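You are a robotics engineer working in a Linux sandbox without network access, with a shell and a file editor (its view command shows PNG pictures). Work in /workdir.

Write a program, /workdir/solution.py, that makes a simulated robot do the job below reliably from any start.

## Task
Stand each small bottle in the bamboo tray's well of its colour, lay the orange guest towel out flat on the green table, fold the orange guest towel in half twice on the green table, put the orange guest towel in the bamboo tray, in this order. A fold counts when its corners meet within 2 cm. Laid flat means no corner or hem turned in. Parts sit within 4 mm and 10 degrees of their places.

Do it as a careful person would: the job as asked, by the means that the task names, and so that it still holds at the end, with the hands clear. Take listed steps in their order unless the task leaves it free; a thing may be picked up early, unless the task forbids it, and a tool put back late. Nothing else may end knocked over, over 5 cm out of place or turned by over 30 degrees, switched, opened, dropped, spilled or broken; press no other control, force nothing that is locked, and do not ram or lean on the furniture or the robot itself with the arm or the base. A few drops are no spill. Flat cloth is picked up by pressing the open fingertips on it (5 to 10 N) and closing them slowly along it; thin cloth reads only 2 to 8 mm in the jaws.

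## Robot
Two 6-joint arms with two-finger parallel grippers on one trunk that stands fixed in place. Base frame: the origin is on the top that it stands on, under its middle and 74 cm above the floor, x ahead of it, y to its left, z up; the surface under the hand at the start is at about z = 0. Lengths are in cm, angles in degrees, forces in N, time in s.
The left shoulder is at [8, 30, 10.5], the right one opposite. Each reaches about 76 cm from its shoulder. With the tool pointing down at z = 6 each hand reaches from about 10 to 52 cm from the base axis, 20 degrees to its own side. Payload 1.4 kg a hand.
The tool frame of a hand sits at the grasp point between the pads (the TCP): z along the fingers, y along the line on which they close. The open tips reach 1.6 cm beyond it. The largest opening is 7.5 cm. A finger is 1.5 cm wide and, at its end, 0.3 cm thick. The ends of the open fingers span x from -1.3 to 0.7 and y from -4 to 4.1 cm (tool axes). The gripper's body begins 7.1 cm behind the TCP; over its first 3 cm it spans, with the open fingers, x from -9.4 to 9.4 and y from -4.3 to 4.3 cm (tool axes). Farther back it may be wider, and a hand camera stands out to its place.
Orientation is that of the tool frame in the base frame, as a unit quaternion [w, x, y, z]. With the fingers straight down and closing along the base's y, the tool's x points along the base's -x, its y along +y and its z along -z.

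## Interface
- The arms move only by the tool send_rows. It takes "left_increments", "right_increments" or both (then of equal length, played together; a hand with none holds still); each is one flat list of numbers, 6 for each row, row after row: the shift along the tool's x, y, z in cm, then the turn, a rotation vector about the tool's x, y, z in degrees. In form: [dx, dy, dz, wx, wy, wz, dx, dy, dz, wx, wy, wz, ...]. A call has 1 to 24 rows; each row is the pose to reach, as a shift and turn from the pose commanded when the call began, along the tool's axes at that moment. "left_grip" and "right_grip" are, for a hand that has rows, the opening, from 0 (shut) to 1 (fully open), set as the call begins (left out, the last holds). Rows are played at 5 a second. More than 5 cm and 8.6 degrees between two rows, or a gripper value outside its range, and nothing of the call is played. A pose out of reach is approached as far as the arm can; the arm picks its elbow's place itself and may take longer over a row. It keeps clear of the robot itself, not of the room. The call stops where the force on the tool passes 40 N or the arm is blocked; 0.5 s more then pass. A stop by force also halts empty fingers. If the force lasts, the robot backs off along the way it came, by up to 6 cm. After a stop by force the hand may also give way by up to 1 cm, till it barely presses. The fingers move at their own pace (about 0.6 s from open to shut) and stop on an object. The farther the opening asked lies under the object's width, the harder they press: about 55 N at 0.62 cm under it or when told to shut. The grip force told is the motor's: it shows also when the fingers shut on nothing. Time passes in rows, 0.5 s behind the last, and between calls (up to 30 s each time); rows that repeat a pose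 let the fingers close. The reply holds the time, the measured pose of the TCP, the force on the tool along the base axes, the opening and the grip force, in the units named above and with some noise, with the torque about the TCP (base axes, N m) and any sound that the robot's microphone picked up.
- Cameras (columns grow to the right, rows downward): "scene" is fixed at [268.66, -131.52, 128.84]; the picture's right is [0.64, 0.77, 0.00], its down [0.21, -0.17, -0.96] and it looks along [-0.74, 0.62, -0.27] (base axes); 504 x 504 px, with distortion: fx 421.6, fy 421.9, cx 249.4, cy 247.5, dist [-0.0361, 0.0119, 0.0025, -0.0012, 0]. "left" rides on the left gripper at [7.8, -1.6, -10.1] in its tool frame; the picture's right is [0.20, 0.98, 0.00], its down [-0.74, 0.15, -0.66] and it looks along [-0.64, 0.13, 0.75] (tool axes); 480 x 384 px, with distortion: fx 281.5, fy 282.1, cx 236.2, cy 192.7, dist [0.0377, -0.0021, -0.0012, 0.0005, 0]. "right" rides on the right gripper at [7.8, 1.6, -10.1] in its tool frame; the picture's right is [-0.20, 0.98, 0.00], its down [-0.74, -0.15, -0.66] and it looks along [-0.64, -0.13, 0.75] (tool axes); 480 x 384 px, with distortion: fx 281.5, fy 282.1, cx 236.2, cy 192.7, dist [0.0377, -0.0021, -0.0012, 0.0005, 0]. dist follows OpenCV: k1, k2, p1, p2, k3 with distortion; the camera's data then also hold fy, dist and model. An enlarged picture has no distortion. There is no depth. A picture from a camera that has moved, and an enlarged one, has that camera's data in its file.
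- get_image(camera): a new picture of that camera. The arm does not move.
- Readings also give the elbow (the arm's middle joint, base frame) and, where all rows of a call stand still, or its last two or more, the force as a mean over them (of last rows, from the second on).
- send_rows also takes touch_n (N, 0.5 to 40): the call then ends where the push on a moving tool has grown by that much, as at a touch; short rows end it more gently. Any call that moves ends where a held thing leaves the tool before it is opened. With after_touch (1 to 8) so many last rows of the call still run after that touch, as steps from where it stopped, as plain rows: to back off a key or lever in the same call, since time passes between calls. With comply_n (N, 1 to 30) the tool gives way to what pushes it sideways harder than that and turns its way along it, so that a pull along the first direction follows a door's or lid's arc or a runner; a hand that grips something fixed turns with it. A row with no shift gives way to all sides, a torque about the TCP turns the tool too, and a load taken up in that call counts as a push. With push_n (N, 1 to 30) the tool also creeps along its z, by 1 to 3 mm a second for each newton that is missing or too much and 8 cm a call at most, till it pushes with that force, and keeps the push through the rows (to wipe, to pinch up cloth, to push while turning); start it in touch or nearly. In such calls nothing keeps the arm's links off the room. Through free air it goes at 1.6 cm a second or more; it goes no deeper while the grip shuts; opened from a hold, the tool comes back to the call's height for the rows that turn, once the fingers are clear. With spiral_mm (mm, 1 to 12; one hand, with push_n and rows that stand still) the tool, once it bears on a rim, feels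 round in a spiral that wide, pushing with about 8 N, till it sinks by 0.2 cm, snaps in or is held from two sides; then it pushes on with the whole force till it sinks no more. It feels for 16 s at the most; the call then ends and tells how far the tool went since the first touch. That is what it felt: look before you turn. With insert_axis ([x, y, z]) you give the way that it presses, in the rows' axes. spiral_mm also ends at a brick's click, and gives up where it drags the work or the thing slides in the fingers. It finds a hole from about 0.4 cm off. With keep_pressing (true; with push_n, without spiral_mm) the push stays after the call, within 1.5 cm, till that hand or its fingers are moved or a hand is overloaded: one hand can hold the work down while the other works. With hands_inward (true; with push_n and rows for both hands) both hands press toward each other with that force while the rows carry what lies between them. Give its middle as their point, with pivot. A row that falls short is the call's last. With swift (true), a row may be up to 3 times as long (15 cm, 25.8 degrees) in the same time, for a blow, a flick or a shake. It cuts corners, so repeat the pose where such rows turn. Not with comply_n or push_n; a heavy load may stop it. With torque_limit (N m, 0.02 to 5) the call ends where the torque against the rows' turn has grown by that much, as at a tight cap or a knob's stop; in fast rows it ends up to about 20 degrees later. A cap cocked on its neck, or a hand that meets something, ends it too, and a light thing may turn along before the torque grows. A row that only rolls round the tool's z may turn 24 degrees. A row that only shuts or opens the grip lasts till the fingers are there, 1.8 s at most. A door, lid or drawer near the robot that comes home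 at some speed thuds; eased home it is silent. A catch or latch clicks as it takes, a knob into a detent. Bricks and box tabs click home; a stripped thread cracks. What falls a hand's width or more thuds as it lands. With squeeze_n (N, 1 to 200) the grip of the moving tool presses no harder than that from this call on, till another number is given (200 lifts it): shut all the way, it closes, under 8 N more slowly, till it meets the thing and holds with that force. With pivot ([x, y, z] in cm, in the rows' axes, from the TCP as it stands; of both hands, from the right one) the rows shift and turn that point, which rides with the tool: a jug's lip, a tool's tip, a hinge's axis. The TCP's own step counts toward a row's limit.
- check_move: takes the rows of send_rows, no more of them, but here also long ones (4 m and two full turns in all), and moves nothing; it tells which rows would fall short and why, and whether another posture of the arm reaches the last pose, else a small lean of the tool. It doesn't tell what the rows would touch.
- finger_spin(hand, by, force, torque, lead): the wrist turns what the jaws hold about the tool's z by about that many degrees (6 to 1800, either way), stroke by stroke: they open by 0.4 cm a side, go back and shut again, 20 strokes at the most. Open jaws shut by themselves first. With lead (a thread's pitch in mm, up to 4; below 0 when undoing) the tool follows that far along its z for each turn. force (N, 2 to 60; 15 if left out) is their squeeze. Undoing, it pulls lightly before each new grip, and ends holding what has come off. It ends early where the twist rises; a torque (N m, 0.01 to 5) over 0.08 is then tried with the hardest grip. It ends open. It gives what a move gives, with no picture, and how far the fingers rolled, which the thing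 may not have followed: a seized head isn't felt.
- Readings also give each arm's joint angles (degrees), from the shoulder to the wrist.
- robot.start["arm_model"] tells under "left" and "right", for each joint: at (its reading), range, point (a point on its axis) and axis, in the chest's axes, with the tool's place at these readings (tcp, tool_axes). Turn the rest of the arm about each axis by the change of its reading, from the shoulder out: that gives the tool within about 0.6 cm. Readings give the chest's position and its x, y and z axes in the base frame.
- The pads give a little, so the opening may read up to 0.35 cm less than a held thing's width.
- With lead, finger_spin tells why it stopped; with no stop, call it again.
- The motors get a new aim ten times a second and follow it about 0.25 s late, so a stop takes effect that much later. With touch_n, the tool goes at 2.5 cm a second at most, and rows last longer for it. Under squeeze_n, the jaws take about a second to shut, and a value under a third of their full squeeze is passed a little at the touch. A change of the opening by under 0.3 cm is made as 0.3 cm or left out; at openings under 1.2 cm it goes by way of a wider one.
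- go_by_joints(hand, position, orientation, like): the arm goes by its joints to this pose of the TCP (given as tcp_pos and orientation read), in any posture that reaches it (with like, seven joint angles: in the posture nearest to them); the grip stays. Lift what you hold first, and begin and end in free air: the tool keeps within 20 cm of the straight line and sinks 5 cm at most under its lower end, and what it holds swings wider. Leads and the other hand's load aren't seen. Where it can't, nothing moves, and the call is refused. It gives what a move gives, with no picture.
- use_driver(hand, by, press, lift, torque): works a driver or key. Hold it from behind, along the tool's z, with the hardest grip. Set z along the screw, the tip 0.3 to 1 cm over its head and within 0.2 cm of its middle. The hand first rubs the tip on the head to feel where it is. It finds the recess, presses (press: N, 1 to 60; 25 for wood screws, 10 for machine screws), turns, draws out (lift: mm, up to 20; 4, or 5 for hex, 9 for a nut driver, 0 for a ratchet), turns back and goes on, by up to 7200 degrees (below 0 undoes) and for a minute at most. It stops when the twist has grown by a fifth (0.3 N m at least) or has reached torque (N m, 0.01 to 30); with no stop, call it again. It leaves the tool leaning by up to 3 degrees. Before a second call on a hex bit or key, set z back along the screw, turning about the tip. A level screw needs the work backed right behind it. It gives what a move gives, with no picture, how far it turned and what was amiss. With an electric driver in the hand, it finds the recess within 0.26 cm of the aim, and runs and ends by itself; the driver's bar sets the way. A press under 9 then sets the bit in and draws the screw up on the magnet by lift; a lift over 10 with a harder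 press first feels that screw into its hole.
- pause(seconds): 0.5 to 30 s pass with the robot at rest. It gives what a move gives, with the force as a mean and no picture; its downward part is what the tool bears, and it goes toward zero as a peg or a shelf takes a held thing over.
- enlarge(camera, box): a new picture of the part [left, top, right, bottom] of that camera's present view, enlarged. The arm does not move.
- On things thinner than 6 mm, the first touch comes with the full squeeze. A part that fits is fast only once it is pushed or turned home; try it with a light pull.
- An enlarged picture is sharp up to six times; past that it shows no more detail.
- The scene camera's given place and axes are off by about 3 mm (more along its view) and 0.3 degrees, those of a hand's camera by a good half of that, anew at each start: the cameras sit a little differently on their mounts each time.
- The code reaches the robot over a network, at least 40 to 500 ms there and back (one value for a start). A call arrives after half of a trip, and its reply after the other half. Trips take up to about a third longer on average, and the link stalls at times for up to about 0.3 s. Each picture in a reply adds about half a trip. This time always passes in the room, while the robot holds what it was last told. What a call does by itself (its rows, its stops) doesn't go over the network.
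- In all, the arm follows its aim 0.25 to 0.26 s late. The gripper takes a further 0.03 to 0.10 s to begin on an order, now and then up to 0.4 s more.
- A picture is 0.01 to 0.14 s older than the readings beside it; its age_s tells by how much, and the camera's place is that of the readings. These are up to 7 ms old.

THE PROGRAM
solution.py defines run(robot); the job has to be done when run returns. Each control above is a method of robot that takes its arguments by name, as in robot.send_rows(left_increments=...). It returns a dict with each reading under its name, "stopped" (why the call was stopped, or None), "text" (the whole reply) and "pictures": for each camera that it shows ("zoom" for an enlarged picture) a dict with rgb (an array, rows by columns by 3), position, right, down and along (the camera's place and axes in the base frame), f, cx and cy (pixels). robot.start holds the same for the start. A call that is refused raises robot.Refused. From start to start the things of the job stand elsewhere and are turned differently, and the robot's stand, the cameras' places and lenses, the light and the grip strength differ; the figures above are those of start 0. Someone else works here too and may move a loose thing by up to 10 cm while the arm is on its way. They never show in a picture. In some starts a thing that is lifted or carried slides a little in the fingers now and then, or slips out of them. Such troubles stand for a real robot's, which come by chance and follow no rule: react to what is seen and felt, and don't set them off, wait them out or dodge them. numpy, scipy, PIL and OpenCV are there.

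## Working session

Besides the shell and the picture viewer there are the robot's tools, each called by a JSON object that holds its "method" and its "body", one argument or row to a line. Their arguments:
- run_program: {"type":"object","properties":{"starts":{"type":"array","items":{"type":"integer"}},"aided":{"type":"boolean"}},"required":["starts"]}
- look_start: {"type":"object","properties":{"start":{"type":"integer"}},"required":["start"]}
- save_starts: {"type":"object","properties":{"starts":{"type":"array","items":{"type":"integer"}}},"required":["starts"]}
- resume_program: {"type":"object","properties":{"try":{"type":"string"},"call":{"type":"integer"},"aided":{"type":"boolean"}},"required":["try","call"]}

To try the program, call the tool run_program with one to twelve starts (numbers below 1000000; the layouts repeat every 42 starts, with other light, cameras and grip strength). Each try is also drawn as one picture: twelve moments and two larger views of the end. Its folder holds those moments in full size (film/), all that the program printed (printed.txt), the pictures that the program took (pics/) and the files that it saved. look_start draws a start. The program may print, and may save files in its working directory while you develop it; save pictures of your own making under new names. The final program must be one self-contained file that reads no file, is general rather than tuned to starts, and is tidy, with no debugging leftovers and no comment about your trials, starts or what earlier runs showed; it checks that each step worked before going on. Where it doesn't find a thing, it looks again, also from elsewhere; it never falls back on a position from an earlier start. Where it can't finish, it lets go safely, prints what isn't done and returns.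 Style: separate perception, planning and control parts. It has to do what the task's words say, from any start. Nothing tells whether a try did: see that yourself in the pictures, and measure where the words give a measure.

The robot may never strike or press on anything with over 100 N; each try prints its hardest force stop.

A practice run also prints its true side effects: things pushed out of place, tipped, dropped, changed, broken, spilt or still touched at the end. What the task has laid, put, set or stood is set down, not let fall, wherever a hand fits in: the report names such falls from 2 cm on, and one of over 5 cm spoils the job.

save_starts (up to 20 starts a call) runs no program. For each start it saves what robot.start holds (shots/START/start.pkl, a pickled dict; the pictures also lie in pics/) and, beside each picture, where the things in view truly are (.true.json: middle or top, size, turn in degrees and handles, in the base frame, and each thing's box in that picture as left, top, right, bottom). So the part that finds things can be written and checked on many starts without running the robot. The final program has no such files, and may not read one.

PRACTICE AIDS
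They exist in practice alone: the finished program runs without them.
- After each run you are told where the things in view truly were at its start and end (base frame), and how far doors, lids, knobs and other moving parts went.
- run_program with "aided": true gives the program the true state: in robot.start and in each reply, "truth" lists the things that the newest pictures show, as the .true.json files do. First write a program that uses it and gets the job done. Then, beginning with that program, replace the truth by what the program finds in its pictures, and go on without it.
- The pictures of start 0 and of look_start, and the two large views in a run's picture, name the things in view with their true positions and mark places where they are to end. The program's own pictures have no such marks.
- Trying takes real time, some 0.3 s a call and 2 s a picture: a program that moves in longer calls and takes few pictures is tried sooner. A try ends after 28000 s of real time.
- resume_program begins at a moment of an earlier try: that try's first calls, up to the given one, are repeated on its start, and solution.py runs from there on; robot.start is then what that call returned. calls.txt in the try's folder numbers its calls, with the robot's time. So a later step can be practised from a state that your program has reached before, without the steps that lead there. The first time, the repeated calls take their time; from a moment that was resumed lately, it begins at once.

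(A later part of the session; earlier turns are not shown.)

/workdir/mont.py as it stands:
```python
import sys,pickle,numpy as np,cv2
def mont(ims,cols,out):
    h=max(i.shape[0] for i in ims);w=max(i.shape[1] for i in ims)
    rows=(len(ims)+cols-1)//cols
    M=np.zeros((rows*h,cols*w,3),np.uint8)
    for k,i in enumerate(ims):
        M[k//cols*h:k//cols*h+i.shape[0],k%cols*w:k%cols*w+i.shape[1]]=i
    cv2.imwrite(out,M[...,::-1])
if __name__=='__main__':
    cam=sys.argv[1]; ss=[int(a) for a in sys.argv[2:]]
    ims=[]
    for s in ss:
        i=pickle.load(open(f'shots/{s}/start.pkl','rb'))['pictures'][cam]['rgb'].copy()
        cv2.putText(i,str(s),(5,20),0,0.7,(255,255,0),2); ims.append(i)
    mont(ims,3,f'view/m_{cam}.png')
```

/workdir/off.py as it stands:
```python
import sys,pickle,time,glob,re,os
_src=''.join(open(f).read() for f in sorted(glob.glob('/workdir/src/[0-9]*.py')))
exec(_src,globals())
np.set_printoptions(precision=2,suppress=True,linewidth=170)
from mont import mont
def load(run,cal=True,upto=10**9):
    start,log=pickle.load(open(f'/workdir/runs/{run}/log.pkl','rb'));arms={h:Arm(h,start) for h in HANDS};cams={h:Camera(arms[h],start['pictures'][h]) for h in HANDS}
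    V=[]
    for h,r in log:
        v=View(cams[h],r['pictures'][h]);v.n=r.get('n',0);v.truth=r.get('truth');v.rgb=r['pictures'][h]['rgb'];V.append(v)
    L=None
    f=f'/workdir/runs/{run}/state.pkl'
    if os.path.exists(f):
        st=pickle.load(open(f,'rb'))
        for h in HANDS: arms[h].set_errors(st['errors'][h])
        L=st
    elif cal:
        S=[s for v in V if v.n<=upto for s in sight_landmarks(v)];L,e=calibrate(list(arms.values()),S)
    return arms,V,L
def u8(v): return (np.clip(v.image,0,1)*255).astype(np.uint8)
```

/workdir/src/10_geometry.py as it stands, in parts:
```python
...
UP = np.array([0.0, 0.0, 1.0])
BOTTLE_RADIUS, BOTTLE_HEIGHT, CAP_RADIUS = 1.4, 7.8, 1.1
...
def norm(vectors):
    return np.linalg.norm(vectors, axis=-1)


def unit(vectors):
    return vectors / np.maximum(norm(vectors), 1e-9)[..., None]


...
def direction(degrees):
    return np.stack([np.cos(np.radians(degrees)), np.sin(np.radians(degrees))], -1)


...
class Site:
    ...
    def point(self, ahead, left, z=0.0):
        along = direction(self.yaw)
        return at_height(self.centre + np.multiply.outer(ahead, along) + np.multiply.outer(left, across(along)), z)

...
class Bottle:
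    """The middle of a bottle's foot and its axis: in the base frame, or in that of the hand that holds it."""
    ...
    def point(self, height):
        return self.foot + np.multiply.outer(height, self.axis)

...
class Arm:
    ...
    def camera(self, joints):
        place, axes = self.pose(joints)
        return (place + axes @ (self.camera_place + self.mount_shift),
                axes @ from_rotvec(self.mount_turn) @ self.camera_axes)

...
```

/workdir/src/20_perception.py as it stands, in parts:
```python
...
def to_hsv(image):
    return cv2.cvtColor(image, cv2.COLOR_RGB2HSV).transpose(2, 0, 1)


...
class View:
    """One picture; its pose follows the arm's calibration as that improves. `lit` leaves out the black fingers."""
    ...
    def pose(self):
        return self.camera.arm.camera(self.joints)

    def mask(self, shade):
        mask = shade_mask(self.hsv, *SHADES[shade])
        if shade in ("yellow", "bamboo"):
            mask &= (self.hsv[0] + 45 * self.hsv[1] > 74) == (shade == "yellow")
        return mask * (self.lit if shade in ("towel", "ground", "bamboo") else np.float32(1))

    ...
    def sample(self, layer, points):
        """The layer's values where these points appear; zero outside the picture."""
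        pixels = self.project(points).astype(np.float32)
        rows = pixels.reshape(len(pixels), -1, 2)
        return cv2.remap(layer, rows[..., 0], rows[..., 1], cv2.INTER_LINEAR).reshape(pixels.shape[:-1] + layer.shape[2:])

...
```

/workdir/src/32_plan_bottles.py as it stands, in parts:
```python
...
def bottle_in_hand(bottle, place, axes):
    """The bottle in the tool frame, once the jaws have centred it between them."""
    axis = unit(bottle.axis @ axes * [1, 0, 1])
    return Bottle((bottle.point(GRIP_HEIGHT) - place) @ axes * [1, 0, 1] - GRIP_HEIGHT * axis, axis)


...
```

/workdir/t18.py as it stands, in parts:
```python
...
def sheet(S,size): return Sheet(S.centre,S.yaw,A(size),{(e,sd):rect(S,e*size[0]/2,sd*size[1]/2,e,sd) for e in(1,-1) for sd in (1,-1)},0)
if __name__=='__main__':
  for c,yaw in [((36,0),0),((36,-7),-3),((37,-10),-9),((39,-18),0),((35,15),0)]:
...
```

```bash
cd /workdir && cat src/50_survey.py; cat exp/common.py exp/tw.py exp/e26.py; cat t45.py
```

```text
# ======================================================================================
# The job
# ======================================================================================


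def persist(step, attempts, recover=None):
    """Runs a step until it works out, with a recovery before each new attempt."""
    for attempt in range(attempts):
        try:
            if attempt and recover:
                recover()
            return step()
        except Setback as setback:
            if attempt == attempts - 1:
                raise
            print(f"Trying again: {setback}.")


class Scene:
    """What the robot knows of the table, and the looking that keeps it up to date."""

    def __init__(self, skills):
        self.skills = skills
        self.table = self.tray = None
        self.bottles = {}

    def blocks(self, without=None):
        bottles = [bottle.block() for colour, bottle in self.bottles.items() if colour != without]
        clutter = self.table.clutter
        if without is not None and not self.bottles[without].stands:
            clutter = clutter.without(self.bottles[without].block(), 5.5)
        return [clutter, self.tray.block] + bottles

    def is_seated(self, colour):
        bottle = self.bottles[colour]
        return bottle.stands and norm(bottle.foot - at_height(self.tray.wells[colour], TRAY_FLOOR)) < 0.9

    def cover(self, hand, cells, most, distances=(35, 60)):
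        """Views by one hand that together show as many of these points as they can."""
        joints, shown, fineness = self.skills.viewpoints(hand, cells, distances, 45)
        shown &= fineness > 0.3
        views = []
        while len(views) < most and shown.sum(axis=1).max(initial=0) > len(cells) / 80:
            best = (shown.sum(axis=1) / len(cells) - joint_distance(joints, self.skills.joints(hand)) / 6000).argmax()
            views.append(self.skills.view_from(hand, joints[best]))
            shown = shown & ~shown[best]
        return views

    def scan(self):
        """Views of the whole workspace, each arm covering its own side."""
        views = []
        for hand in HANDS:
            cells = at_height(np.mgrid[6:66:4, -8:72:4].reshape(2, -1).T * [1, SIDE[hand]], 0)
            views += self.cover(hand, cells[norm(cells - self.skills.arms[hand].base) > 14], 5)
            self.skills.park(hand)
        return views

    def study(self, hand, places, count, distances, steepness):
        """Views of some points from very different postures."""
        joints, shown, _ = self.skills.viewpoints(hand, places, distances, steepness)
        if not shown.any():
            return []
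        share = shown.mean(axis=1)
        postures = diverse(joints[share >= 0.8 * share.max()], count, self.skills.joints(hand))
        return [self.skills.view_from(hand, posture) for posture in postures]

    def survey(self):
        """Finds the wells and the bottles, calibrates both arms on them and maps the table."""
        arms = list(self.skills.arms.values())
        scan = self.scan()
        sightings = [sighting for view in scan for sighting in sight_landmarks(view)]
        places = agreed_places(sightings)
        groups = [np.array([place for name, place in places.items() if name[0] == kind]) for kind in ("well", "cap")]
        if not all(len(group) for group in groups):
            raise Setback("the wells or the bottles are not to be seen")
        for hand in HANDS:
            near, far = sorted(groups, key=lambda group: -SIDE[hand] * group[:, 1].mean())
            views = self.study(hand, near, 9, (18, 40), 45) + self.study(hand, far, 2, (28, 50), 35)
            sightings += [sighting for view in views for sighting in sight_landmarks(view)]
            self.skills.park(hand)
        places, misses = calibrate(arms, sightings)
        if np.mean(misses < 3) < 0.8 or len(places) < 2 * len(COLOURS):
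            raise Setback("the views of the wells and the bottles do not agree")
        self.bottles = {colour: bottle_under(places["cap", colour]) for colour in COLOURS}
        self.tray = Tray({colour: places["well", colour] for colour in COLOURS}, scan)
        self.table = TableMap(scan)

    def sight_wells(self, views, reach):
        """Pairs of where a well was and where its ring, or the bottle in it, shows now."""
        pairs = []
        for view, (colour, well) in itertools.product(views, self.tray.wells.items()):
            seen = find_well(view, colour, well, reach, 0.45)
            if seen is None and self.is_seated(colour):
                seen = find_cap(view, colour, TRAY_FLOOR + BOTTLE_HEIGHT, well, reach + 1)
            if seen is not None:
                pairs.append((well[:2], seen[:2]))
        return np.array(pairs).reshape(-1, 2, 2)

    def find_tray(self):
        """Looks for the row of wells again; bottles that stand in it have moved with it."""
        seated = [colour for colour in COLOURS if self.is_seated(colour)]
        for spread in (5, 12):
            wells = np.array(list(self.tray.wells.values()))
            hand = nearest_hand(wells.mean(axis=0))
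            around = (wells[[0, -1], None] + at_height(spread * direction(np.arange(0, 360, 90)), 0)).reshape(-1, 3)
            views = self.study(hand, np.vstack([wells, around]), 3, (22, 45), 50)
            self.skills.park(hand)
            move = fit_plane_move(self.sight_wells(views, 13))
            if move is not None:
                self.tray = Tray({colour: at_height(move(well), TRAY_TOP) for colour, well in self.tray.wells.items()}, views)
                self.bottles.update({colour: Bottle(at_height(self.tray.wells[colour], TRAY_FLOOR), UP) for colour in seated})
                return views
        raise Setback("the wells are not to be seen")

    def check_wells(self):
        """Looks for each bottle whose cap does not show over its well."""
        missing = set(COLOURS)
        for _ in range(2):
            views = self.find_tray()
            for view, colour in itertools.product(views, list(missing)):
                well = self.tray.wells[colour]
                cap = find_cap(view, colour, TRAY_FLOOR + BOTTLE_HEIGHT, well, 2.0)
                if cap is not None and norm((cap - well)[:2]) < 0.9:
                    missing.discard(colour)
            if not missing:
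                return
        scan = self.scan()
        for colour in missing:
            self.find_bottle(colour, scan)

    def find_bottle(self, colour, scan):
        """Looks for a bottle where it last was, then wherever its colour shows."""
        last = self.bottles[colour].point(GRIP_HEIGHT)
        patches = [place for view in scan for place in view.patches(colour, 3.0, 25)]
        places = [last] + sorted(patches, key=lambda place: norm(place - last))
        for _ in range(4):
            if not places:
                break
            place, hand = places[0], nearest_hand(places[0])
            targets = np.vstack([plane_grid(place, 4, 4, z).reshape(-1, 3) for z in (0, BOTTLE_HEIGHT)])
            views = self.study(hand, targets, 4, (20, 36), 58)
            self.skills.park(hand)
            bottle = views and (find_standing_bottle(views, colour, place) or find_lying_bottle(views, colour, place))
            if bottle:
                self.bottles[colour] = bottle
                return
            places = [other for other in places if norm((other - place)[:2]) > 6]
        raise Setback(f"the {colour} bottle is not to be seen")

    def review(self):
        """Maps the table anew and looks for the tray and for each bottle that is not where it was."""
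        scan = self.scan()
        self.table = TableMap(scan)
        self.find_tray()
        for colour, bottle in self.bottles.items():
            caps = [find_cap(view, colour, bottle.cap[2], bottle.cap, 2.0) for view in scan if bottle.stands]
            if not self.is_seated(colour) and not any(cap is not None and norm(cap - bottle.cap) < 0.5 for cap in caps):
                self.find_bottle(colour, scan)

    def map_middle(self):
        """Maps the table between the arms anew, with second looks at what has not shown."""
        views, cells = [], at_height(np.mgrid[8:64:2, -50:51:2].reshape(2, -1).T, 0)
        cells = cells[(self.table.inside(cells) > -1) | (cells[:, 0] < 30)]
        for most in (3, 2, 1):
            for hand in HANDS:
                own = cells[cells[:, 1] * SIDE[hand] > -4]
                if len(own) > 5:
                    views += self.cover(hand, own, most)
                    self.skills.park(hand)
            self.table = TableMap(views)
            cells = self.table.unseen[::5]
            cells = cells[(cells[:, 0] > 13) & (np.abs(cells[:, 1]) < 45) & (self.tray.side_distance(cells) > 0)]
        return views

# ---------------- dev helpers
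import time,pickle,os,sys
np.set_printoptions(precision=2,suppress=True,linewidth=170)
class Dev:
    def __init__(s,robot,m=None):
        s.r=robot;s.t0=time.time();s.truth=robot.start.get('truth')
        if 'left' not in robot.start.get('pictures',{}) or 'right' not in robot.start.get('pictures',{}):
            P={}
            for h in HANDS: r=robot.get_image(camera=h);P[h]=r['pictures'][h]
            robot.start=dict(robot.pause(seconds=0.5));robot.start['pictures']=P
        s.m=m or Motion(robot)
    def say(s,tag,*hands):
        l=s.m.readings
        for h in hands or HANDS:
            p,R=s.m.pose(h);print(f"{tag} {h[0]} t={l['clock']:.0f} p={p} z={R[:,2]} F={s.m.force(h)} w={l[h+'_width']} g={l[h+'_grip_force']} {l['stopped'] or ''}",flush=True)
    def zoom(s,c=(33,0,8),half=36):
        k=s.sc=getattr(s,'sc',None) or s.r.start['pictures'].get('scene') or s.r.get_image(camera='scene')['pictures']['scene']
        X=np.array([k['right'],k['down'],k['along']])@(np.array(c)-k['position']);u=X[:2]/X[2]*k['f']+[k['cx'],k['cy']];r=half/X[2]*k['f']
        r=s.r.enlarge(camera='scene',box=[int(v) for v in np.clip([u[0]-r,u[1]-r,u[0]+r,u[1]+r],0,503)])
        if r.get('truth'): s.truth=r['truth']
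    def pic(s,h):
        r=s.r.get_image(camera=h)
        if r.get('truth'): s.truth=r['truth']
        return r['pictures'][h]
    def towel(s,tag='',**kw):
        s.zoom(**kw)
        for o in s.truth or []:
            if 'towel' in o['name']:
                C=np.array(o['own_corners']);print(tag,'TOWEL',o['own_corners'],'top',o['top_z'],'open',o['lies_open'],'edges',norm(C-np.roll(C,-1,0)),flush=True);return C
    def goq(s,goals):
        s.m.follow({h:np.linspace(s.m.joints(h),q,40) for h,q in goals.items()})
    def pinch(s,T,opening=3.5,push=7,look=False,above=4):
        """T: hand -> (xy, axes)"""
        m=s.m
        m.glide({h:[(at_height(p,2+above),R)] for h,(p,R) in T.items()},grips={h:opening for h in T})
        m.shift({h:-UP*(above-1.5) for h in T});s.say('near',*T)
        m.hold_still(T,10,push_n=push);s.say('push',*T)
        if look:[s.pic(h) for h in T]
        m.set_jaws({h:0 for h in T},6,push_n=push);s.say('shut',*T)
REST=np.array([0,-5,95,85,0,0.])
class Tap:
    def __init__(s,r): s.r=r;s.log=[];s.start=r.start;s.Refused=r.Refused;s.n=0;s.truth=None;s.trace=[]
    def __getattr__(s,n):
        f=getattr(s.r,n)
        def g(**k):
            r=f(**k);s.n+=1
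            if r.get('truth'): s.truth=r['truth']
            if n=='get_image' and k['camera']!='scene': s.log.append((k['camera'],{'pictures':r['pictures'],'truth':r.get('truth'),'n':s.n}))
            if 'clock' in r: s.trace.append((s.n,n,k,{a:b for a,b in r.items() if a not in('pictures','truth','text')}))
            if r.get('stopped') and 'sank and' not in r['stopped']: print('STOPPED',s.n,r['stopped'][:90])
            return r
        return g
    def save(s): pickle.dump((dict(s.start),s.log),open('log.pkl','wb'));pickle.dump(s.trace,open('trace.pkl','wb'))

def save_state(k,sc,name='state.pkl'):
    pickle.dump(dict(errors={h:k.arms[h].errors for h in HANDS},wells=sc.tray.wells,along=sc.tray.along,bottles={c:(b.foot,b.axis) for c,b in sc.bottles.items()}),open(name,'wb'))
def restore(robot,run):
    """Skills and Scene of an earlier run, for a resumed program"""
    start,log=pickle.load(open(f'/workdir/runs/{run}/log.pkl','rb'));st=pickle.load(open(f'/workdir/runs/{run}/state.pkl','rb'))
    now=robot.pause(seconds=0.5);robot.start=start;k=Skills(robot);k.readings=now
    for h in HANDS:k.arms[h].set_errors(st['errors'][h])
    sc=Scene(k);scan=[View(k.cameras[h],r['pictures'][h]) for h,r in log[:10]]
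    sc.table=TableMap(scan);sc.tray=Tray(st['wells'],scan);sc.tray.__init__(st['wells'],scan);sc.bottles={c:Bottle(*b) for c,b in st['bottles'].items()}
    save_state(k,sc);return k,sc
def guarded(f):
    def run(robot):
        import traceback
        robot=Tap(robot)
        try: f(robot)
        except Exception as e: print('FAILED',robot.n,repr(e),[f'{t.name}:{t.lineno}' for t in traceback.extract_tb(e.__traceback__)][1:])
        finally: robot.save()
    return run

import glob
A=np.array
CAL={17:'021_start17',26:'021_start26',32:'021_start32',14:'023_start14',1:'023_start1',39:'023_start39',3:'020_start3',8:'020_start8'}
def boot(robot,n=None):
    """Skills, Scene, Dev with a calibration saved earlier for the same start (n: for resumed programs)"""
    if n is None:
        for n,run in CAL.items():
            st=pickle.load(open(f'/workdir/shots/{n}/start.pkl','rb'))
            if norm(A(st['pictures']['scene']['position'])-robot.start['pictures']['scene']['position'])<0.01: break
        else: raise Exception('no calibration')
    k,sc=restore(robot,CAL[n]);d=Dev(robot,k);d.n=n
    return k,sc,d
def over(k,h,c,dist=(38,55),spread=(22,15)):
    T=at_height(A(c)[:2]+np.mgrid[-1:2,-1:2].reshape(2,-1).T*spread,0)
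    J,shown,f=k.viewpoints(h,T,dist,55)
    return k.view_from(h,J[(shown.sum(1)+f.min(1)*2-joint_distance(J,k.joints(h))/300).argmax()])
def grab(k,d,T,opening=3.5,push=7,look=False):
    """T: hand -> (xy, yaw)"""
    P={}
    for h,(p,yaw) in T.items():
        arm=k.arms[h];q=arm.reach(at_height(p,3.0),tool_axes(yaw));R=arm.pose(q)[1]
        if k.pose(h)[0][2]>9 and norm(k.pose(h)[0][:2]-p[:2])>8: k.travel(h,arm.reach(at_height(p,HOVER),R),opening)
        P[h]=(p,R)
    d.pinch(P,opening,push,look,above=5)
def draw(o,name,marks=(),site=None):
    c=o.border.mean(0);g=plane_grid(c,32,.125,.3)[::-1,::-1]
    best=max(o.views,key=lambda v:v.sample(v.mask('towel'),at_height(FINE_CELLS[o.mask][::50],.3)).sum())
    im=np.ascontiguousarray((np.clip(best.sample(best.image,g),0,1)*255).astype(np.uint8))
    px=lambda p:np.round(np.stack([(c[1]+32-A(p)[...,1])*8,(c[0]+32-A(p)[...,0])*8],-1)).astype(np.int32)
    for p in px(o.border[::3]):
        if 0<=p.min() and p.max()<513: im[p[1],p[0]]=(0,0,255)
    for q in o.corners[:8]:
        cv2.circle(im,tuple(px(q.tip).tolist()),4,(255,255,255),1);cv2.putText(im,f'{q.doubt:.1f} {q.runs[0]:.0f}/{q.runs[1]:.0f}',tuple((px(q.tip)+[5,-4]).tolist()),0,.4,(255,255,255),1)
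    for i,p in enumerate(marks): cv2.putText(im,str(i),tuple((px(p)+[-4,4]).tolist()),0,.45,(0,0,0),2)
    if site: cv2.polylines(im,[px(site.point(A([22,22,-22,-22]),A([14.5,-14.5,-14.5,14.5])))],True,(0,255,255),1)
    os.makedirs('pics',exist_ok=True);cv2.imwrite(f'pics/o_{name}.png',im[...,::-1])
def corners(robot):
    for o in robot.truth or []:
        if 'towel' in o['name']: return A(o['own_corners']),o
    return np.zeros((4,3)),dict(lies_open=0,top_z=0)
def show(robot,W,tag):
    C,o=corners(robot);draw(W.outline,f'{robot.n:03d}_{tag}',C,W.site)
    print(tag,'n',robot.n,'C',C.tolist(),'open',o['lies_open'],'top',o['top_z'],'area',round(W.outline.area),flush=True);return C
SITES={17:(A([36.,0]),0),14:(A([36,-5.]),0),3:(A([36.,0]),0),8:(A([36.,-1]),0),1:(A([36.,-2]),3),26:(A([35.,-4]),0),32:(A([39.,-18]),-3),39:(A([35.,15]),0)}
def wboot(robot,n=None):
    k,sc,d=boot(robot,n);W=TowelWork(k,sc);sc.bottles.update({c+'2':Bottle(at_height(w,TRAY_FLOOR),UP) for c,w in sc.tray.wells.items()});W.site=Site(*SITES[d.n]);return k,sc,d,W
def nearest(o,p): return min(o.corners,key=lambda c:norm(c.tip-A(p)[:2]))
def both(d): [d.pic(h) for h in HANDS]

def sheet_line(W,yaw=None):
    S=W.outline.sheet(W.site.yaw if yaw is None else yaw);print('  sheet',S.centre,round(S.yaw,1),S.size,[(c.tip.round(1).tolist(),round(float(c.doubt),1)) for c in S.corners.values()],'rag',round(S.raggedness,1),flush=True);return S
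def trace_work(W,d,zoom=True,pics=False,cy=None):
    """prints after takes, carries and releases"""
    k=W.skills
    def wrapm(name,after):
        f=getattr(W,name)
        def g(*a,**kw):
            r=None
            try: r=f(*a,**kw);return r
            finally: after(r)
        setattr(W,name,g)
    def st(tag): print(' ',tag,d.r.n,*(f"{h[0]} {W.tips(h).round(1)} w{k.width(h)}" for h in W.held),flush=True)
    def tw(tag):
        if zoom: d.towel('   '+tag,c=(34,W.site.centre[1] if cy is None else cy,6),half=24)
    def shut(r):
        st('shut')
        if pics:[d.pic(h) for h in W.held]
    wrapm('shut',shut);wrapm('shift_seen',lambda r:print('  shift',r));wrapm('tension',lambda r:print('  T',round(W.span(),1),np.round(r,1),end=''))
    if zoom: wrapm('carry',lambda r:(st('carry'),tw('')))
    wrapm('let_go',lambda r:tw('open'))

def hook(W,name,after,before=None):
    f=getattr(W,name)
    def g(*a,**kw):
        if before: before(*a,**kw)
        r=f(*a,**kw);after(r);return r
    setattr(W,name,g)
def trace_spread(robot,W,d,verbose=False):
    k=W.skills;st={'C':np.zeros((4,3)),'stage':0}
    def looked(o):
        C,t=corners(robot);st['C']=C;st['open']=t['lies_open'];draw(W.outline,f'{robot.n:03d}',C,W.site)
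    def reviewed(stage):
        C=st['C'];o=W.outline;S=W.sheet();was=st['stage'];st['stage']=stage
        print(f" n{robot.n} t{k.readings['clock']:.0f} S{was}>{stage} {st['open']} sz {S.size.round(1)} rag {S.raggedness:.1f}",end='')
        if was:
            L=S.local(C);two=W.expected[1]==2;i=np.argsort(C[:,2]+10*(L[:,1]>0)*two);D=norm(C[:,None,:2]-C[:,:2]);E=W.expected[0]
            off=L[i[[1,3]]]-L[i[[0,2]]] if two else L[i[1:]]-L[i[0]]
            print(f' at {S.centre.round()} {S.yaw:.0f} err {E.local(S.centre).round()} {S.yaw-E.yaw:.0f} off',*('(%.1f %.1f)'%tuple(p) for p in off),'d',np.sort(D,1)[:,1].max().round(1) if two else D.max().round(1),end='')
            d.zoom(c=(*S.centre,2),half=17)
        print(flush=True)
    def chosen(G):
        print(' ',*(f"c{norm(st['C'][:,:2]-p.point).argmin()}+{norm(st['C'][:,:2]-p.point).min():.0f}" for h,(p,q) in G.items()),end=' ')
    def stretched(span):
        print(f'span {span:.1f}',end='')
        if verbose: d.zoom(c=(42,W.site.centre[1],22),half=32)
    def folded(fold,grips):
        print(f'  fold pull {fold.pull:.0f}',end=' ')
    def shifted(s):
        if st['stage']: print(s.round(1),end='')
    hook(W,'look',looked);hook(W,'review',reviewed);hook(W,'choose_corners',chosen);hook(W,'stretch',stretched);hook(W,'fold',lambda r:0,folded);hook(W,'shift_seen',shifted)
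    hook(W,'prepare',lambda r:print('site',W.site.centre,W.site.yaw));hook(W,'shut',lambda r:print('w',*(k.width(h) for h in W.held),end=' '))

def which(robot):
    k=robot.get_image(camera='scene')['pictures']['scene']
    for n in CAL:
        st=pickle.load(open(f'/workdir/shots/{n}/start.pkl','rb'))
        if norm(A(st['pictures']['scene']['position'])-k['position'])<0.01: return n
def snapper(robot,W,d,S):
    def snap(tag,hands=None):
        hands=list(W.held) if hands is None else hands
        C,_=corners(robot);c=np.mean([W.tips(h) for h in hands],0) if hands else C.mean(0)
        d.zoom(c=at_height(c,max(c[2]-8,3)),half=22);C,o=corners(robot)
        f=lambda P:' '.join('(%.1f %.1f %.1f)'%(*S.local(p),p[2]) for p in P)
        print(f'   {tag} {robot.n} C',f(C),'|',f([W.tips(h) for h in hands]),'d %.1f'%norm(C[:,None,:2]-C[:,:2]).max(),o['lies_open'],flush=True)
    return snap
def top_view(W,d,hand='left'):
    W.expected=ideal_sheet(W.scene.tray.bed,heading(W.scene.tray.along),SHEET_SIZES[3]),4
    W.review(3)
TOWEL_MOVES=13
@guarded
def run(robot):
    k=Skills(robot);sc=Scene(k);d=Dev(robot,k);B=BottleWork(k,sc);W=TowelWork(k,sc)
    persist(sc.survey,3);save_state(k,sc)
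    B.run();print('bottles done',robot.n,k.readings['clock'],flush=True);save_state(k,sc)
    trace_spread(robot,W,d);W.run();B.run();print('DONE',robot.n,k.readings['clock'])
"""every pair (first view after a grip, later view while held): measured slide vs truth"""
from off import *
A=np.array
WORD={'pink':'hand cream','green':'bath foam','blue':'shower gel','yellow':'sun lotion','purple':'pillow mist'}
for run in sys.argv[1:]:
    arms,V,L=load(run);T=pickle.load(open(f'runs/{run}/trace.pkl','rb'));R={n:r for n,_,k,r in T};K={n:k for n,_,k,r in T};first=None;row=[]
    for v in V:
        h=v.camera.arm.hand;r=R.get(v.n-1)
        if not r or not 1.6<r[h+'_width']<3.3 or r[h+'_grip_force']<20: continue
        p,ax=arms[h].pose(v.joints);B=[o for o in v.truth if 'bottle' in o['name']]
        if not B: continue
        o=min(B,key=lambda o:norm(A(o['centre'])-p));c=(A(o['centre'])-p)@ax;col=[k for k,w in WORD.items() if w in o['name']][0]
        if K[v.n-1].get(h+'_grip')==0:
            first=v;held=bottle_in_hand(Bottle(A(o['centre'])-3.9*UP,UP),p,ax);c0=c;h0=cap_height(v,col,held);row.append(f'|{col[:2]}{h[0]} {h0 and round(h0,1)}');continue
        if first is None: continue
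        s=cap_height(v,col,held);true=-(c-c0)@held.axis
        row.append(f'{None if s is None or h0 is None else round(h0-s,1)}'+(f'({true:.1f})' if true>.55 else ''))
    print(run,*row,flush=True)
```

```bash
cd /workdir && cat off.py t46.py bt.py; export OMP_NUM_THREADS=1; time python t45.py 053_start20 053_start29 053_start11 2>&1 | tail -5
```

```text
import sys,pickle,time,glob,re,os
_src=''.join(open(f).read() for f in sorted(glob.glob('/workdir/src/[0-9]*.py')))
exec(_src,globals())
np.set_printoptions(precision=2,suppress=True,linewidth=170)
from mont import mont
def load(run,cal=True,upto=10**9):
    start,log=pickle.load(open(f'/workdir/runs/{run}/log.pkl','rb'));arms={h:Arm(h,start) for h in HANDS};cams={h:Camera(arms[h],start['pictures'][h]) for h in HANDS}
    V=[]
    for h,r in log:
        v=View(cams[h],r['pictures'][h]);v.n=r.get('n',0);v.truth=r.get('truth');v.rgb=r['pictures'][h]['rgb'];V.append(v)
    L=None
    f=f'/workdir/runs/{run}/state.pkl'
    if os.path.exists(f):
        st=pickle.load(open(f,'rb'))
        for h in HANDS: arms[h].set_errors(st['errors'][h])
        L=st
    elif cal:
        S=[s for v in V if v.n<=upto for s in sight_landmarks(v)];L,e=calibrate(list(arms.values()),S)
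    return arms,V,L
def u8(v): return (np.clip(v.image,0,1)*255).astype(np.uint8)
from off import *
ims=[]
for run,ns in eval(sys.argv[1]):
    start,log=pickle.load(open(f'runs/{run}/log.pkl','rb'))
    for h,r in log:
        if r['n'] in ns:
            im=np.ascontiguousarray(r['pictures'][h]['rgb']);cv2.putText(im,f"{run} {r['n']}",(4,14),0,.5,(255,255,0),1);ims.append(im)
mont(ims,int(sys.argv[2]) if len(sys.argv)>2 else 4,'view/m.png')
"""bt.py run colourword from to : true bottle place per picture + hand state"""
import sys,pickle,numpy as np
np.set_printoptions(precision=2,suppress=True,linewidth=170)
run,word,a,b=sys.argv[1],sys.argv[2],int(sys.argv[3]),int(sys.argv[4])
st,log=pickle.load(open(f'runs/{run}/log.pkl','rb'));T=pickle.load(open(f'runs/{run}/trace.pkl','rb'))
rows=[]
for cam,r in log:
    o=[o for o in r['truth'] or [] if word in o['name']]
    if a<=r['n']<=b: rows.append((r['n'],f"PIC {cam} "+(str({k:v for k,v in o[0].items() if k in('centre','size','top_z','yaw','tilt')}) if o else '-')))
for n,name,k,r in T:
    if a<=n<=b:
        hs=[h for h in('left','right') if h+'_increments' in k]
        rows.append((n,f"t{r['clock']:.0f} "+' '.join(f"{h[0]} rows{len(k[h+'_increments'])//6} g{k.get(h+'_grip','-') if isinstance(k.get(h+'_grip','-'),str) else round(k[h+'_grip'],2)} p{np.array(r[h+'_tcp_pos'])} w{r[h+'_width']} gf{r[h+'_grip_force']} F{np.array(r[h+'_wrist_force'])}" for h in hs)+' '+str({x:y for x,y in k.items() if 'incr' not in x and 'grip' not in x} or '')+' '+str(r['stopped'] or '')[:60]+str(r.get('sound',''))))
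for n,s in sorted(rows): print(n,s)
053_start20 |pur 7.0 0.2 |pur 6.7 0.0(0.6) |pur 6.9 None(1.5)
053_start29 |pur 6.6 -0.3 |pul 6.8 0.2 0.1 |yer 7.7 0.0 |yel 7.7 1.6(1.4) |yel 7.7 0.1 -0.0 |blr 7.0 -0.4 |bll 7.0 0.3 0.1 |grr 6.3 -0.4 |grl 6.6 1.1(1.5) |grl 6.5
053_start11 |pur 6.1 -0.2 |pul 6.9 0.2 -0.0 |yer 7.0 -0.5 |yel 7.5 0.4 0.0 |blr 7.2 0.1 |bll 7.4 0.3 -0.3 |grr 6.3 0.0 |grl 6.7 -0.0 -0.1 |pir 7.7 0.2 |pil 7.6 -0.0 -0.0
real	0m11.464s
user	0m9.188s
sys	0m2.500s
```

```bash
cd /workdir && cat > t47.py <<'E'
"""collect held-bottle views into a pickle: (run,n,colour,first flag,true slide, view, held)"""
from off import *
A=np.array
WORD={'pink':'hand cream','green':'bath foam','blue':'shower gel','yellow':'sun lotion','purple':'pillow mist'}
def pairs(run):
    arms,V,L=load(run);T=pickle.load(open(f'runs/{run}/trace.pkl','rb'));R={n:r for n,_,k,r in T};K={n:k for n,_,k,r in T};first=None;out=[]
    for v in V:
        h=v.camera.arm.hand;r=R.get(v.n-1)
        if not r or not 1.6<r[h+'_width']<3.3 or r[h+'_grip_force']<20 or not v.truth: continue
        p,ax=arms[h].pose(v.joints);B=[o for o in v.truth if 'bottle' in o['name']]
        if not B: continue
        o=min(B,key=lambda o:norm(A(o['centre'])-p));c=(A(o['centre'])-p)@ax;col=[k for k,w in WORD.items() if w in o['name']][0]
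        if K[v.n-1].get(h+'_grip')==0:
            first=v;held=bottle_in_hand(Bottle(A(o['centre'])-3.9*UP,UP),p,ax);c0=c;continue
        if first is None: continue
        out.append((run,col,first,v,held,-(c-c0)@held.axis))
    return out
if __name__=='__main__':
    P=pairs('053_start29')+pairs('053_start20');ims=[]
    for run,col,f,v,held,t in P:
        if t>.55 or len(ims)<4:
            for w in (f,v):
                im=np.ascontiguousarray(w.rgb[60:384,80:400]);cv2.putText(im,f'{col} {w.n} {t:.1f}',(4,14),0,.5,(255,255,0),1);ims.append(im)
    mont(ims,4,'view/m.png')
E
export OMP_NUM_THREADS=1; python t47.py
```

```text
(no output)
```

View /workdir/view/m.png

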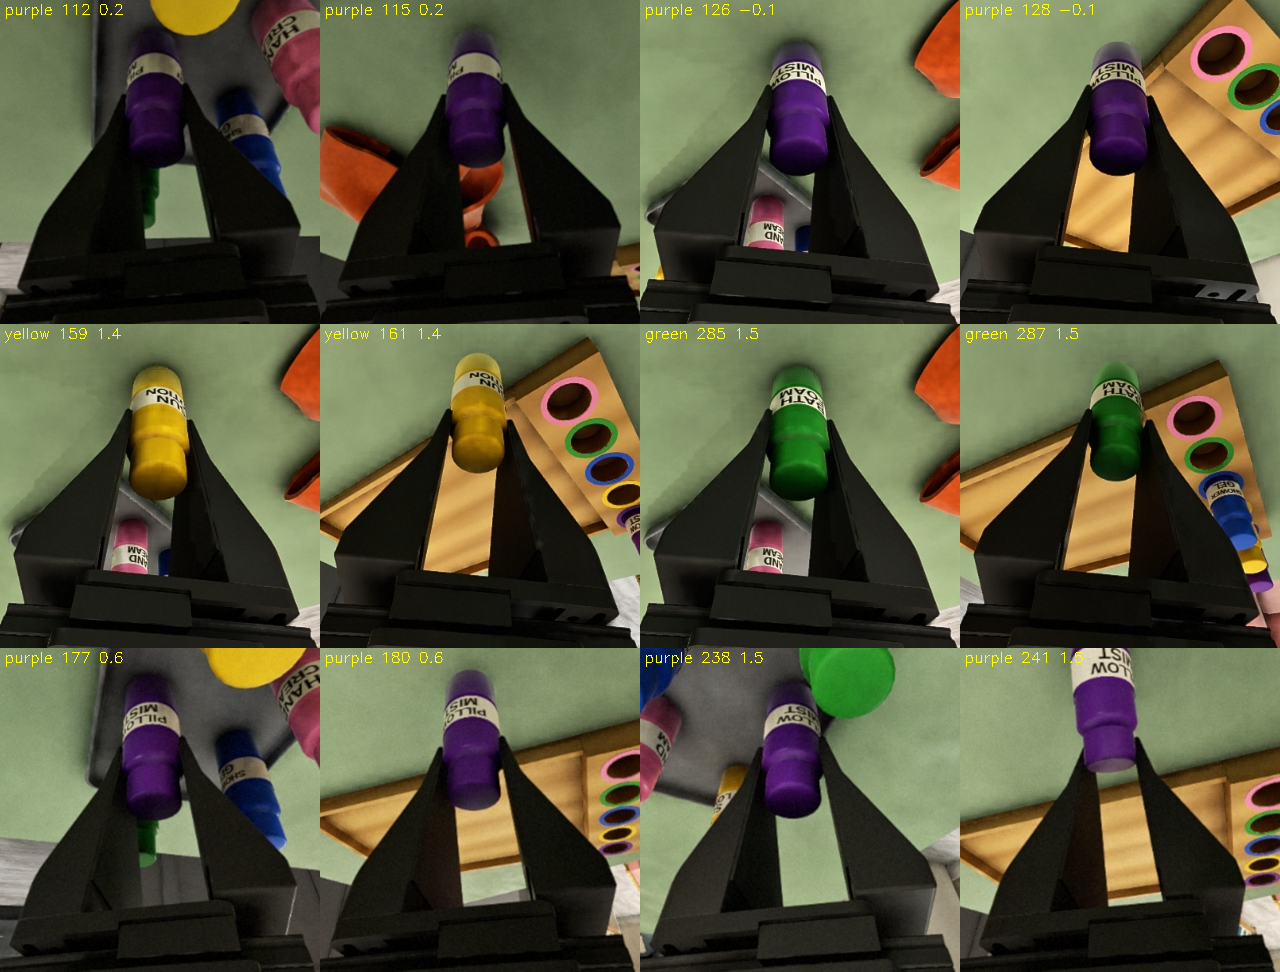

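```bash
cd /workdir && cat > t48.py <<'E'
from t47 import *
import glob
allp=[]
for run in sorted(os.path.basename(r) for r in glob.glob('runs/053_*')):
    for run,col,f,v,held,t in pairs(run):
        arm=v.camera.arm;out=[]
        for w in (f,v):
            p,ax=arm.pose(w.joints);o=[o for o in w.truth if WORD[col] in o['name']][0];out.append(((A(o['centre'])-p)@ax,o))
        dlt=out[1][0]-out[0][0]
        allp.append((run,col,f.camera.arm.hand,f.n,v.n,dlt,held))
        if norm(dlt)>.5: print(run,col,f.n,v.n,dlt,held.axis,{k:x for k,x in out[1][1].items() if k in('size','top_z','tilt','centre')})
pickle.dump([(a,b,c,d,e,f) for a,b,c,d,e,f,g in allp],open('slides.pkl','wb'));print(len(allp))
E
export OMP_NUM_THREADS=1; time python t48.py
```

```text
053_start0 green 208 211 [ 0.18 -0.1   0.48] [ 0. -0. -1.] {'centre': [22.1, 2.1, 4.9], 'size': [2.8, 2.8, 7.8], 'tilt': 1}
053_start11 purple 114 116 [ 0.17 -0.26  0.51] [-0.09 -0.   -1.  ] {'centre': [21.1, 1.8, 4.9], 'size': [2.8, 2.8, 7.8], 'tilt': 1}
053_start11 yellow 145 147 [ 0.25 -0.37  0.31] [ 0.  0. -1.] {'centre': [22.3, 2.0, 5.1], 'size': [2.8, 2.8, 7.8], 'tilt': 1}
053_start11 green 204 206 [ 0.23 -0.23  0.47] [-0.18  0.   -0.98] {'centre': [22.0, 1.8, 4.9], 'size': [2.8, 2.8, 7.8], 'tilt': 1}
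053_start16 purple 127 132 [-0.3  -0.49  0.24] [-0. -0. -1.] {'centre': [19.8, 54.3, 8.7], 'size': [2.8, 2.8, 7.8], 'tilt': 1}
053_start16 blue 178 180 [-0.17 -0.26  0.4 ] [-0. -0. -1.] {'centre': [21.1, 2.3, 5.0], 'size': [2.8, 2.8, 7.8], 'tilt': 1}
053_start16 green 221 226 [-0.17 -0.46  0.29] [-0.  0. -1.] {'centre': [16.9, 42.4, 8.7], 'size': [2.8, 2.8, 7.8], 'tilt': 1}
053_start20 purple 177 180 [0.39 0.01 0.58] [-0.18  0.   -0.98] {'centre': [22.0, 2.0, 6.4], 'size': [2.8, 2.8, 7.8], 'tilt': 1}
053_start20 purple 238 241 [2.55 0.12 1.28] [-0.1 -0.  -1. ] {'centre': [20.7, 0.0, 4.0], 'size': [2.8, 2.8, 7.8], 'tilt': 29}
053_start22 green 273 276 [ 0.05 -0.04  0.86] [ 0. -0. -1.] {'centre': [21.1, 2.2, 4.7], 'size': [2.8, 2.8, 7.8], 'tilt': 1}
053_start29 purple 126 128 [ 0.2  -0.58 -0.07] [-0.  0. -1.] {'centre': [22.1, 38.6, 8.9], 'size': [2.8, 2.8, 7.8], 'tilt': 1}
053_start29 purple 126 131 [ 0.37 -0.38 -0.05] [-0.  0. -1.] {'centre': [17.6, 60.8, 8.9], 'size': [2.8, 2.8, 7.8], 'tilt': 1}
053_start29 yellow 159 161 [ 0.37 -0.35  1.44] [-0. -0. -1.] {'centre': [22.0, 38.5, 7.4], 'size': [2.8, 2.8, 7.8], 'tilt': 1}
053_start29 green 285 287 [-0.15 -0.47  1.54] [ 0.  0. -1.] {'centre': [21.9, 38.8, 7.3], 'size': [2.8, 2.8, 7.8], 'tilt': 1}
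053_start32 purple 113 116 [0.14 0.24 0.49] [-0.17  0.   -0.99] {'centre': [19.8, -6.1, 4.7], 'size': [2.8, 2.8, 7.8], 'tilt': 1}
053_start32 yellow 144 146 [0.21 0.27 0.46] [-0. -0. -1.] {'centre': [20.0, -5.8, 5.1], 'size': [2.8, 2.8, 7.8], 'tilt': 1}
053_start32 blue 177 180 [-0.01  0.09  0.55] [-0. -0. -1.] {'centre': [19.9, -6.1, 4.9], 'size': [2.8, 2.8, 7.8], 'tilt': 1}
053_start32 green 209 212 [-0.04  0.1   0.59] [ 0. -0. -1.] {'centre': [19.7, -6.1, 4.8], 'size': [2.8, 2.8, 7.8], 'tilt': 0}
053_start32 pink 239 241 [0.12 0.35 0.58] [ 0.01 -0.   -1.  ] {'centre': [20.0, -5.9, 4.9], 'size': [2.8, 2.8, 7.8], 'tilt': 1}
053_start37 purple 130 135 [0.47 0.1  0.34] [-0.  0. -1.] {'centre': [17.5, 62.7, 8.6], 'size': [2.8, 2.8, 7.8], 'tilt': 2}
053_start37 yellow 161 166 [ 0.32 -0.03  0.39] [ 0.  0. -1.] {'centre': [18.0, 58.8, 8.5], 'size': [2.8, 2.8, 7.8], 'tilt': 2}
053_start37 green 227 232 [ 0.36 -0.16  0.32] [ 0. -0. -1.] {'centre': [18.9, 50.5, 8.6], 'size': [2.8, 2.8, 7.8], 'tilt': 1}
053_start37 pink 324 326 [ 0.34 -0.33  0.17] [-0.  0. -1.] {'centre': [20.8, 40.2, 8.2], 'size': [2.8, 2.8, 7.8], 'tilt': 1}
053_start39 purple 126 131 [ 0.15 -0.08  0.72] [ 0.  0. -1.] {'centre': [12.5, 69.4, 8.2], 'size': [2.8, 2.8, 7.8], 'tilt': 1}
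053_start39 blue 252 258 [0.15 0.   0.63] [-0.08  0.   -1.  ] {'centre': [10.6, 61.5, 8.4], 'size': [2.8, 2.8, 7.8], 'tilt': 2}
053_start39 pink 303 309 [ 0.24 -0.04  0.49] [ 0. -0. -1.] {'centre': [8.8, 53.5, 8.2], 'size': [2.8, 2.8, 7.8], 'tilt': 1}
053_start4 yellow 211 213 [-0.08 -0.15  1.29] [ 0. -0. -1.] {'centre': [22.4, 2.1, 4.2], 'size': [2.8, 2.8, 7.8], 'tilt': 1}
053_start4 green 333 336 [ 0.07 -0.17  0.59] [ 0. -0. -1.] {'centre': [21.2, 2.1, 4.9], 'size': [2.8, 2.8, 7.8], 'tilt': 1}
053_start7 purple 113 116 [0.18 0.05 0.48] [-0.17 -0.   -0.99] {'centre': [22.1, 2.0, 4.7], 'size': [2.8, 2.8, 7.8], 'tilt': 1}
053_start7 blue 176 178 [-0.06  0.05  0.62] [ 0.  0. -1.] {'centre': [22.2, 2.1, 4.8], 'size': [2.8, 2.8, 7.8], 'tilt': 0}
053_start7 green 209 212 [ 0.24 -0.08  0.73] [-0.09  0.   -1.  ] {'centre': [22.2, 2.2, 4.5], 'size': [2.8, 2.8, 7.8], 'tilt': 2}
171
real	0m44.411s
user	0m37.459s
sys	0m7.933s
```

```bash
cd /workdir && cat > t49.py <<'E'
from t47 import *
import glob
out=[]
for run in sorted(os.path.basename(r) for r in glob.glob('runs/053_*')):
    for run,col,f,v,held,t in pairs(run):
        rec=[]
        for w in (f,v):
            w2=View.__new__(View);w2.camera=w.camera;w2.joints=w.joints;w2.image=w.image.astype(np.float16);w2.n=w.n;rec.append(w2)
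        out.append((run,col,*rec,held,t))
pickle.dump(out,open('/tmp/held.pkl','wb'))
E
cat > t50.py <<'E'
from off import *
P=pickle.load(open('/tmp/held.pkl','rb'))
def prep(v):
    if v.image.dtype==np.float16:
        v.image=v.image.astype(np.float32);v.hsv=to_hsv(cv2.GaussianBlur(v.image,(0,0),.7));v.lit=1
def cap_height(view, colour, held):
    arm = view.camera.arm
    near = unit(arm.camera_place - held.axis * (arm.camera_place @ held.axis))
    spokes = direction(np.arange(-40, 41, 10)) @ [near, np.cross(held.axis, near)]
    heights = BOTTLE_HEIGHT + np.arange(-2.5, 0.8, 0.04)
    place, axes = arm.pose(view.joints)
    def ring(layer, below, radius):
        return view.sample(layer, place + (held.point(heights - below)[:, None] + radius * spokes) @ axes.T)
    def step(first, second):
        return np.minimum(norm(ring(logs, *first) - ring(logs, *second)), 1.0).mean(axis=1)
    logs = np.log(view.image + 0.03)
    rim = step((0, 0.15 - CAP_RADIUS), (0, -0.15 - CAP_RADIUS))
    body = np.mean([ring(view.mask(colour), below, radius).mean(axis=1) for below, radius in ((0.5, CAP_RADIUS), (1.2, CAP_RADIUS), (2.2, BOTTLE_RADIUS), (2.9, BOTTLE_RADIUS))], axis=0)
    label = 1 - ring(view.mask(colour), 3.9, BOTTLE_RADIUS).mean(axis=1)
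    scores = rim + body + label / 2
    return np.median(heights[scores > scores.max() - 0.05]), scores.max()
rows={}
for run,col,f,v,held,t in P:
    prep(f);prep(v)
    a,sa=cap_height(f,col,held);b,sb=cap_height(v,col,held)
    rows.setdefault(run,[]).append(f'{col[:2]}{a:.1f}:{a-b:.1f}'+(f'({t:.1f})' if t>.55 else '')+('' if min(sa,sb)>2.1 else f'[{sa:.1f},{sb:.1f}]'))
for r,x in rows.items(): print(r[4:],*x)
E
export OMP_NUM_THREADS=1; time python t49.py; python t50.py
```

```text
start0 pu7.8:0.0 pu7.9:-0.0 pu7.9:-0.0 ye7.8:0.0 ye8.0:0.0 ye8.0:0.0 bl7.7:0.0 bl8.0:0.0 bl8.0:0.0 gr7.6:-0.0 gr7.9:0.0 gr7.9:0.0 pi7.7:0.0 pi7.9:0.0 pi7.9:0.0
start11 pu7.5:0.1 pu7.7:0.0 pu7.7:0.0 ye7.5:-0.0 ye7.7:0.2 ye7.7:0.2 bl7.5:0.0 bl7.7:0.0 bl7.7:0.0 gr7.5:0.0 gr7.7:0.1 gr7.7:0.0 pi7.5:-0.1 pi7.6:-0.0 pi7.6:0.0
start16 pu7.7:0.0 pu7.8:-0.0 pu7.8:-0.0 ye7.7:-0.0 ye7.8:-0.1 ye7.8:0.0 bl7.6:0.0 bl7.8:0.0 bl7.8:-0.1 gr7.5:-0.0 gr7.7:0.0 gr7.7:-0.1 pi7.5:-0.0 pi7.8:0.0 pi7.8:-0.0
start20 pu7.8:0.0 pu7.7:0.6(0.6) pu7.6:1.8(1.5)[2.5,1.9]
start22 pu7.7:0.0 pu7.8:0.1 pu7.8:0.0 pu7.8:0.0 ye7.8:0.0 ye7.9:0.0 ye7.9:0.0 bl7.5:0.0 bl7.8:0.0 bl7.8:0.0 gr7.5:0.4(0.9) gr7.5:0.0 gr7.8:0.0 gr7.8:0.0 pi7.7:0.0 pi7.8:0.0 pi7.8:0.0
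start28 pu7.7:0.0 pu7.8:0.0 pu7.8:0.0 ye7.8:0.0 ye7.9:-0.0 ye7.9:-0.0 bl7.7:0.0 bl7.9:0.0 bl7.9:0.0 gr7.6:0.0 gr7.9:0.0 gr7.9:0.0 pi7.8:-0.0 pi7.9:0.0 pi7.9:-0.0
start29 pu7.7:-0.1 pu7.8:0.0 pu7.8:0.0 ye7.7:-0.1 ye7.7:1.7(1.4) ye7.7:0.0 ye7.7:0.0 bl7.7:0.0 bl7.7:0.3 bl7.7:0.3 gr7.7:0.0 gr7.7:1.2(1.5)
start32 pu7.8:0.0 pu7.7:0.0 pu7.7:0.0 ye7.8:-0.0 ye7.7:0.0 ye7.7:-0.0 bl7.8:-0.0(0.6) bl7.7:0.0 bl7.7:0.0 gr7.8:0.0(0.6) gr7.7:0.0 gr7.7:0.0 pi7.8:0.0(0.6) pi7.6:0.0 pi7.6:0.0
start37 pu7.9:0.0 pu7.4:0.0 pu7.4:-0.0 ye8.0:0.0 ye7.5:-0.0 ye7.5:0.0 bl7.8:0.0 bl7.4:0.0 bl7.4:0.0 gr7.8:0.0 gr7.4:0.0 gr7.4:-0.0 pi7.9:0.0 pi7.4:-0.0 pi7.4:0.0 pi7.5:0.0 pi7.5:-0.1
start39 pu7.8:0.2 pu7.4:0.3 pu7.4:0.2(0.7) ye7.8:0.5 ye7.9:0.0 ye7.4:-0.0 ye7.4:0.0 bl7.3:0.0 bl7.3:0.0(0.6) gr7.6:0.0 gr7.5:0.0 gr7.5:0.0 pi7.3:0.0 pi7.3:-0.0
start4 pu7.8:0.0 pu7.7:0.0 pu7.7:0.1 ye7.8:0.2 ye7.9:1.1(1.3) ye7.8:0.0 ye7.7:0.0 ye7.7:0.0 bl7.6:-0.0 bl7.7:0.0 bl7.7:0.0 gr7.6:0.1(0.6) gr7.7:0.0 gr7.8:0.0 gr7.8:0.0 pi7.8:0.0 pi7.7:0.0 pi7.7:-0.0
start7 pu7.5:0.0 pu7.7:0.0 pu7.7:0.0 ye7.6:0.0 ye7.8:0.0 ye7.8:-0.0 bl7.4:0.0(0.6) bl7.8:0.0 bl7.8:0.0 gr7.2:-0.0(0.8) gr7.8:0.0 gr7.8:0.0 pi7.5:-0.0 pi7.8:-0.0 pi7.8:0.0
real	0m40.270s
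user	0m33.875s
sys	0m7.268s
```

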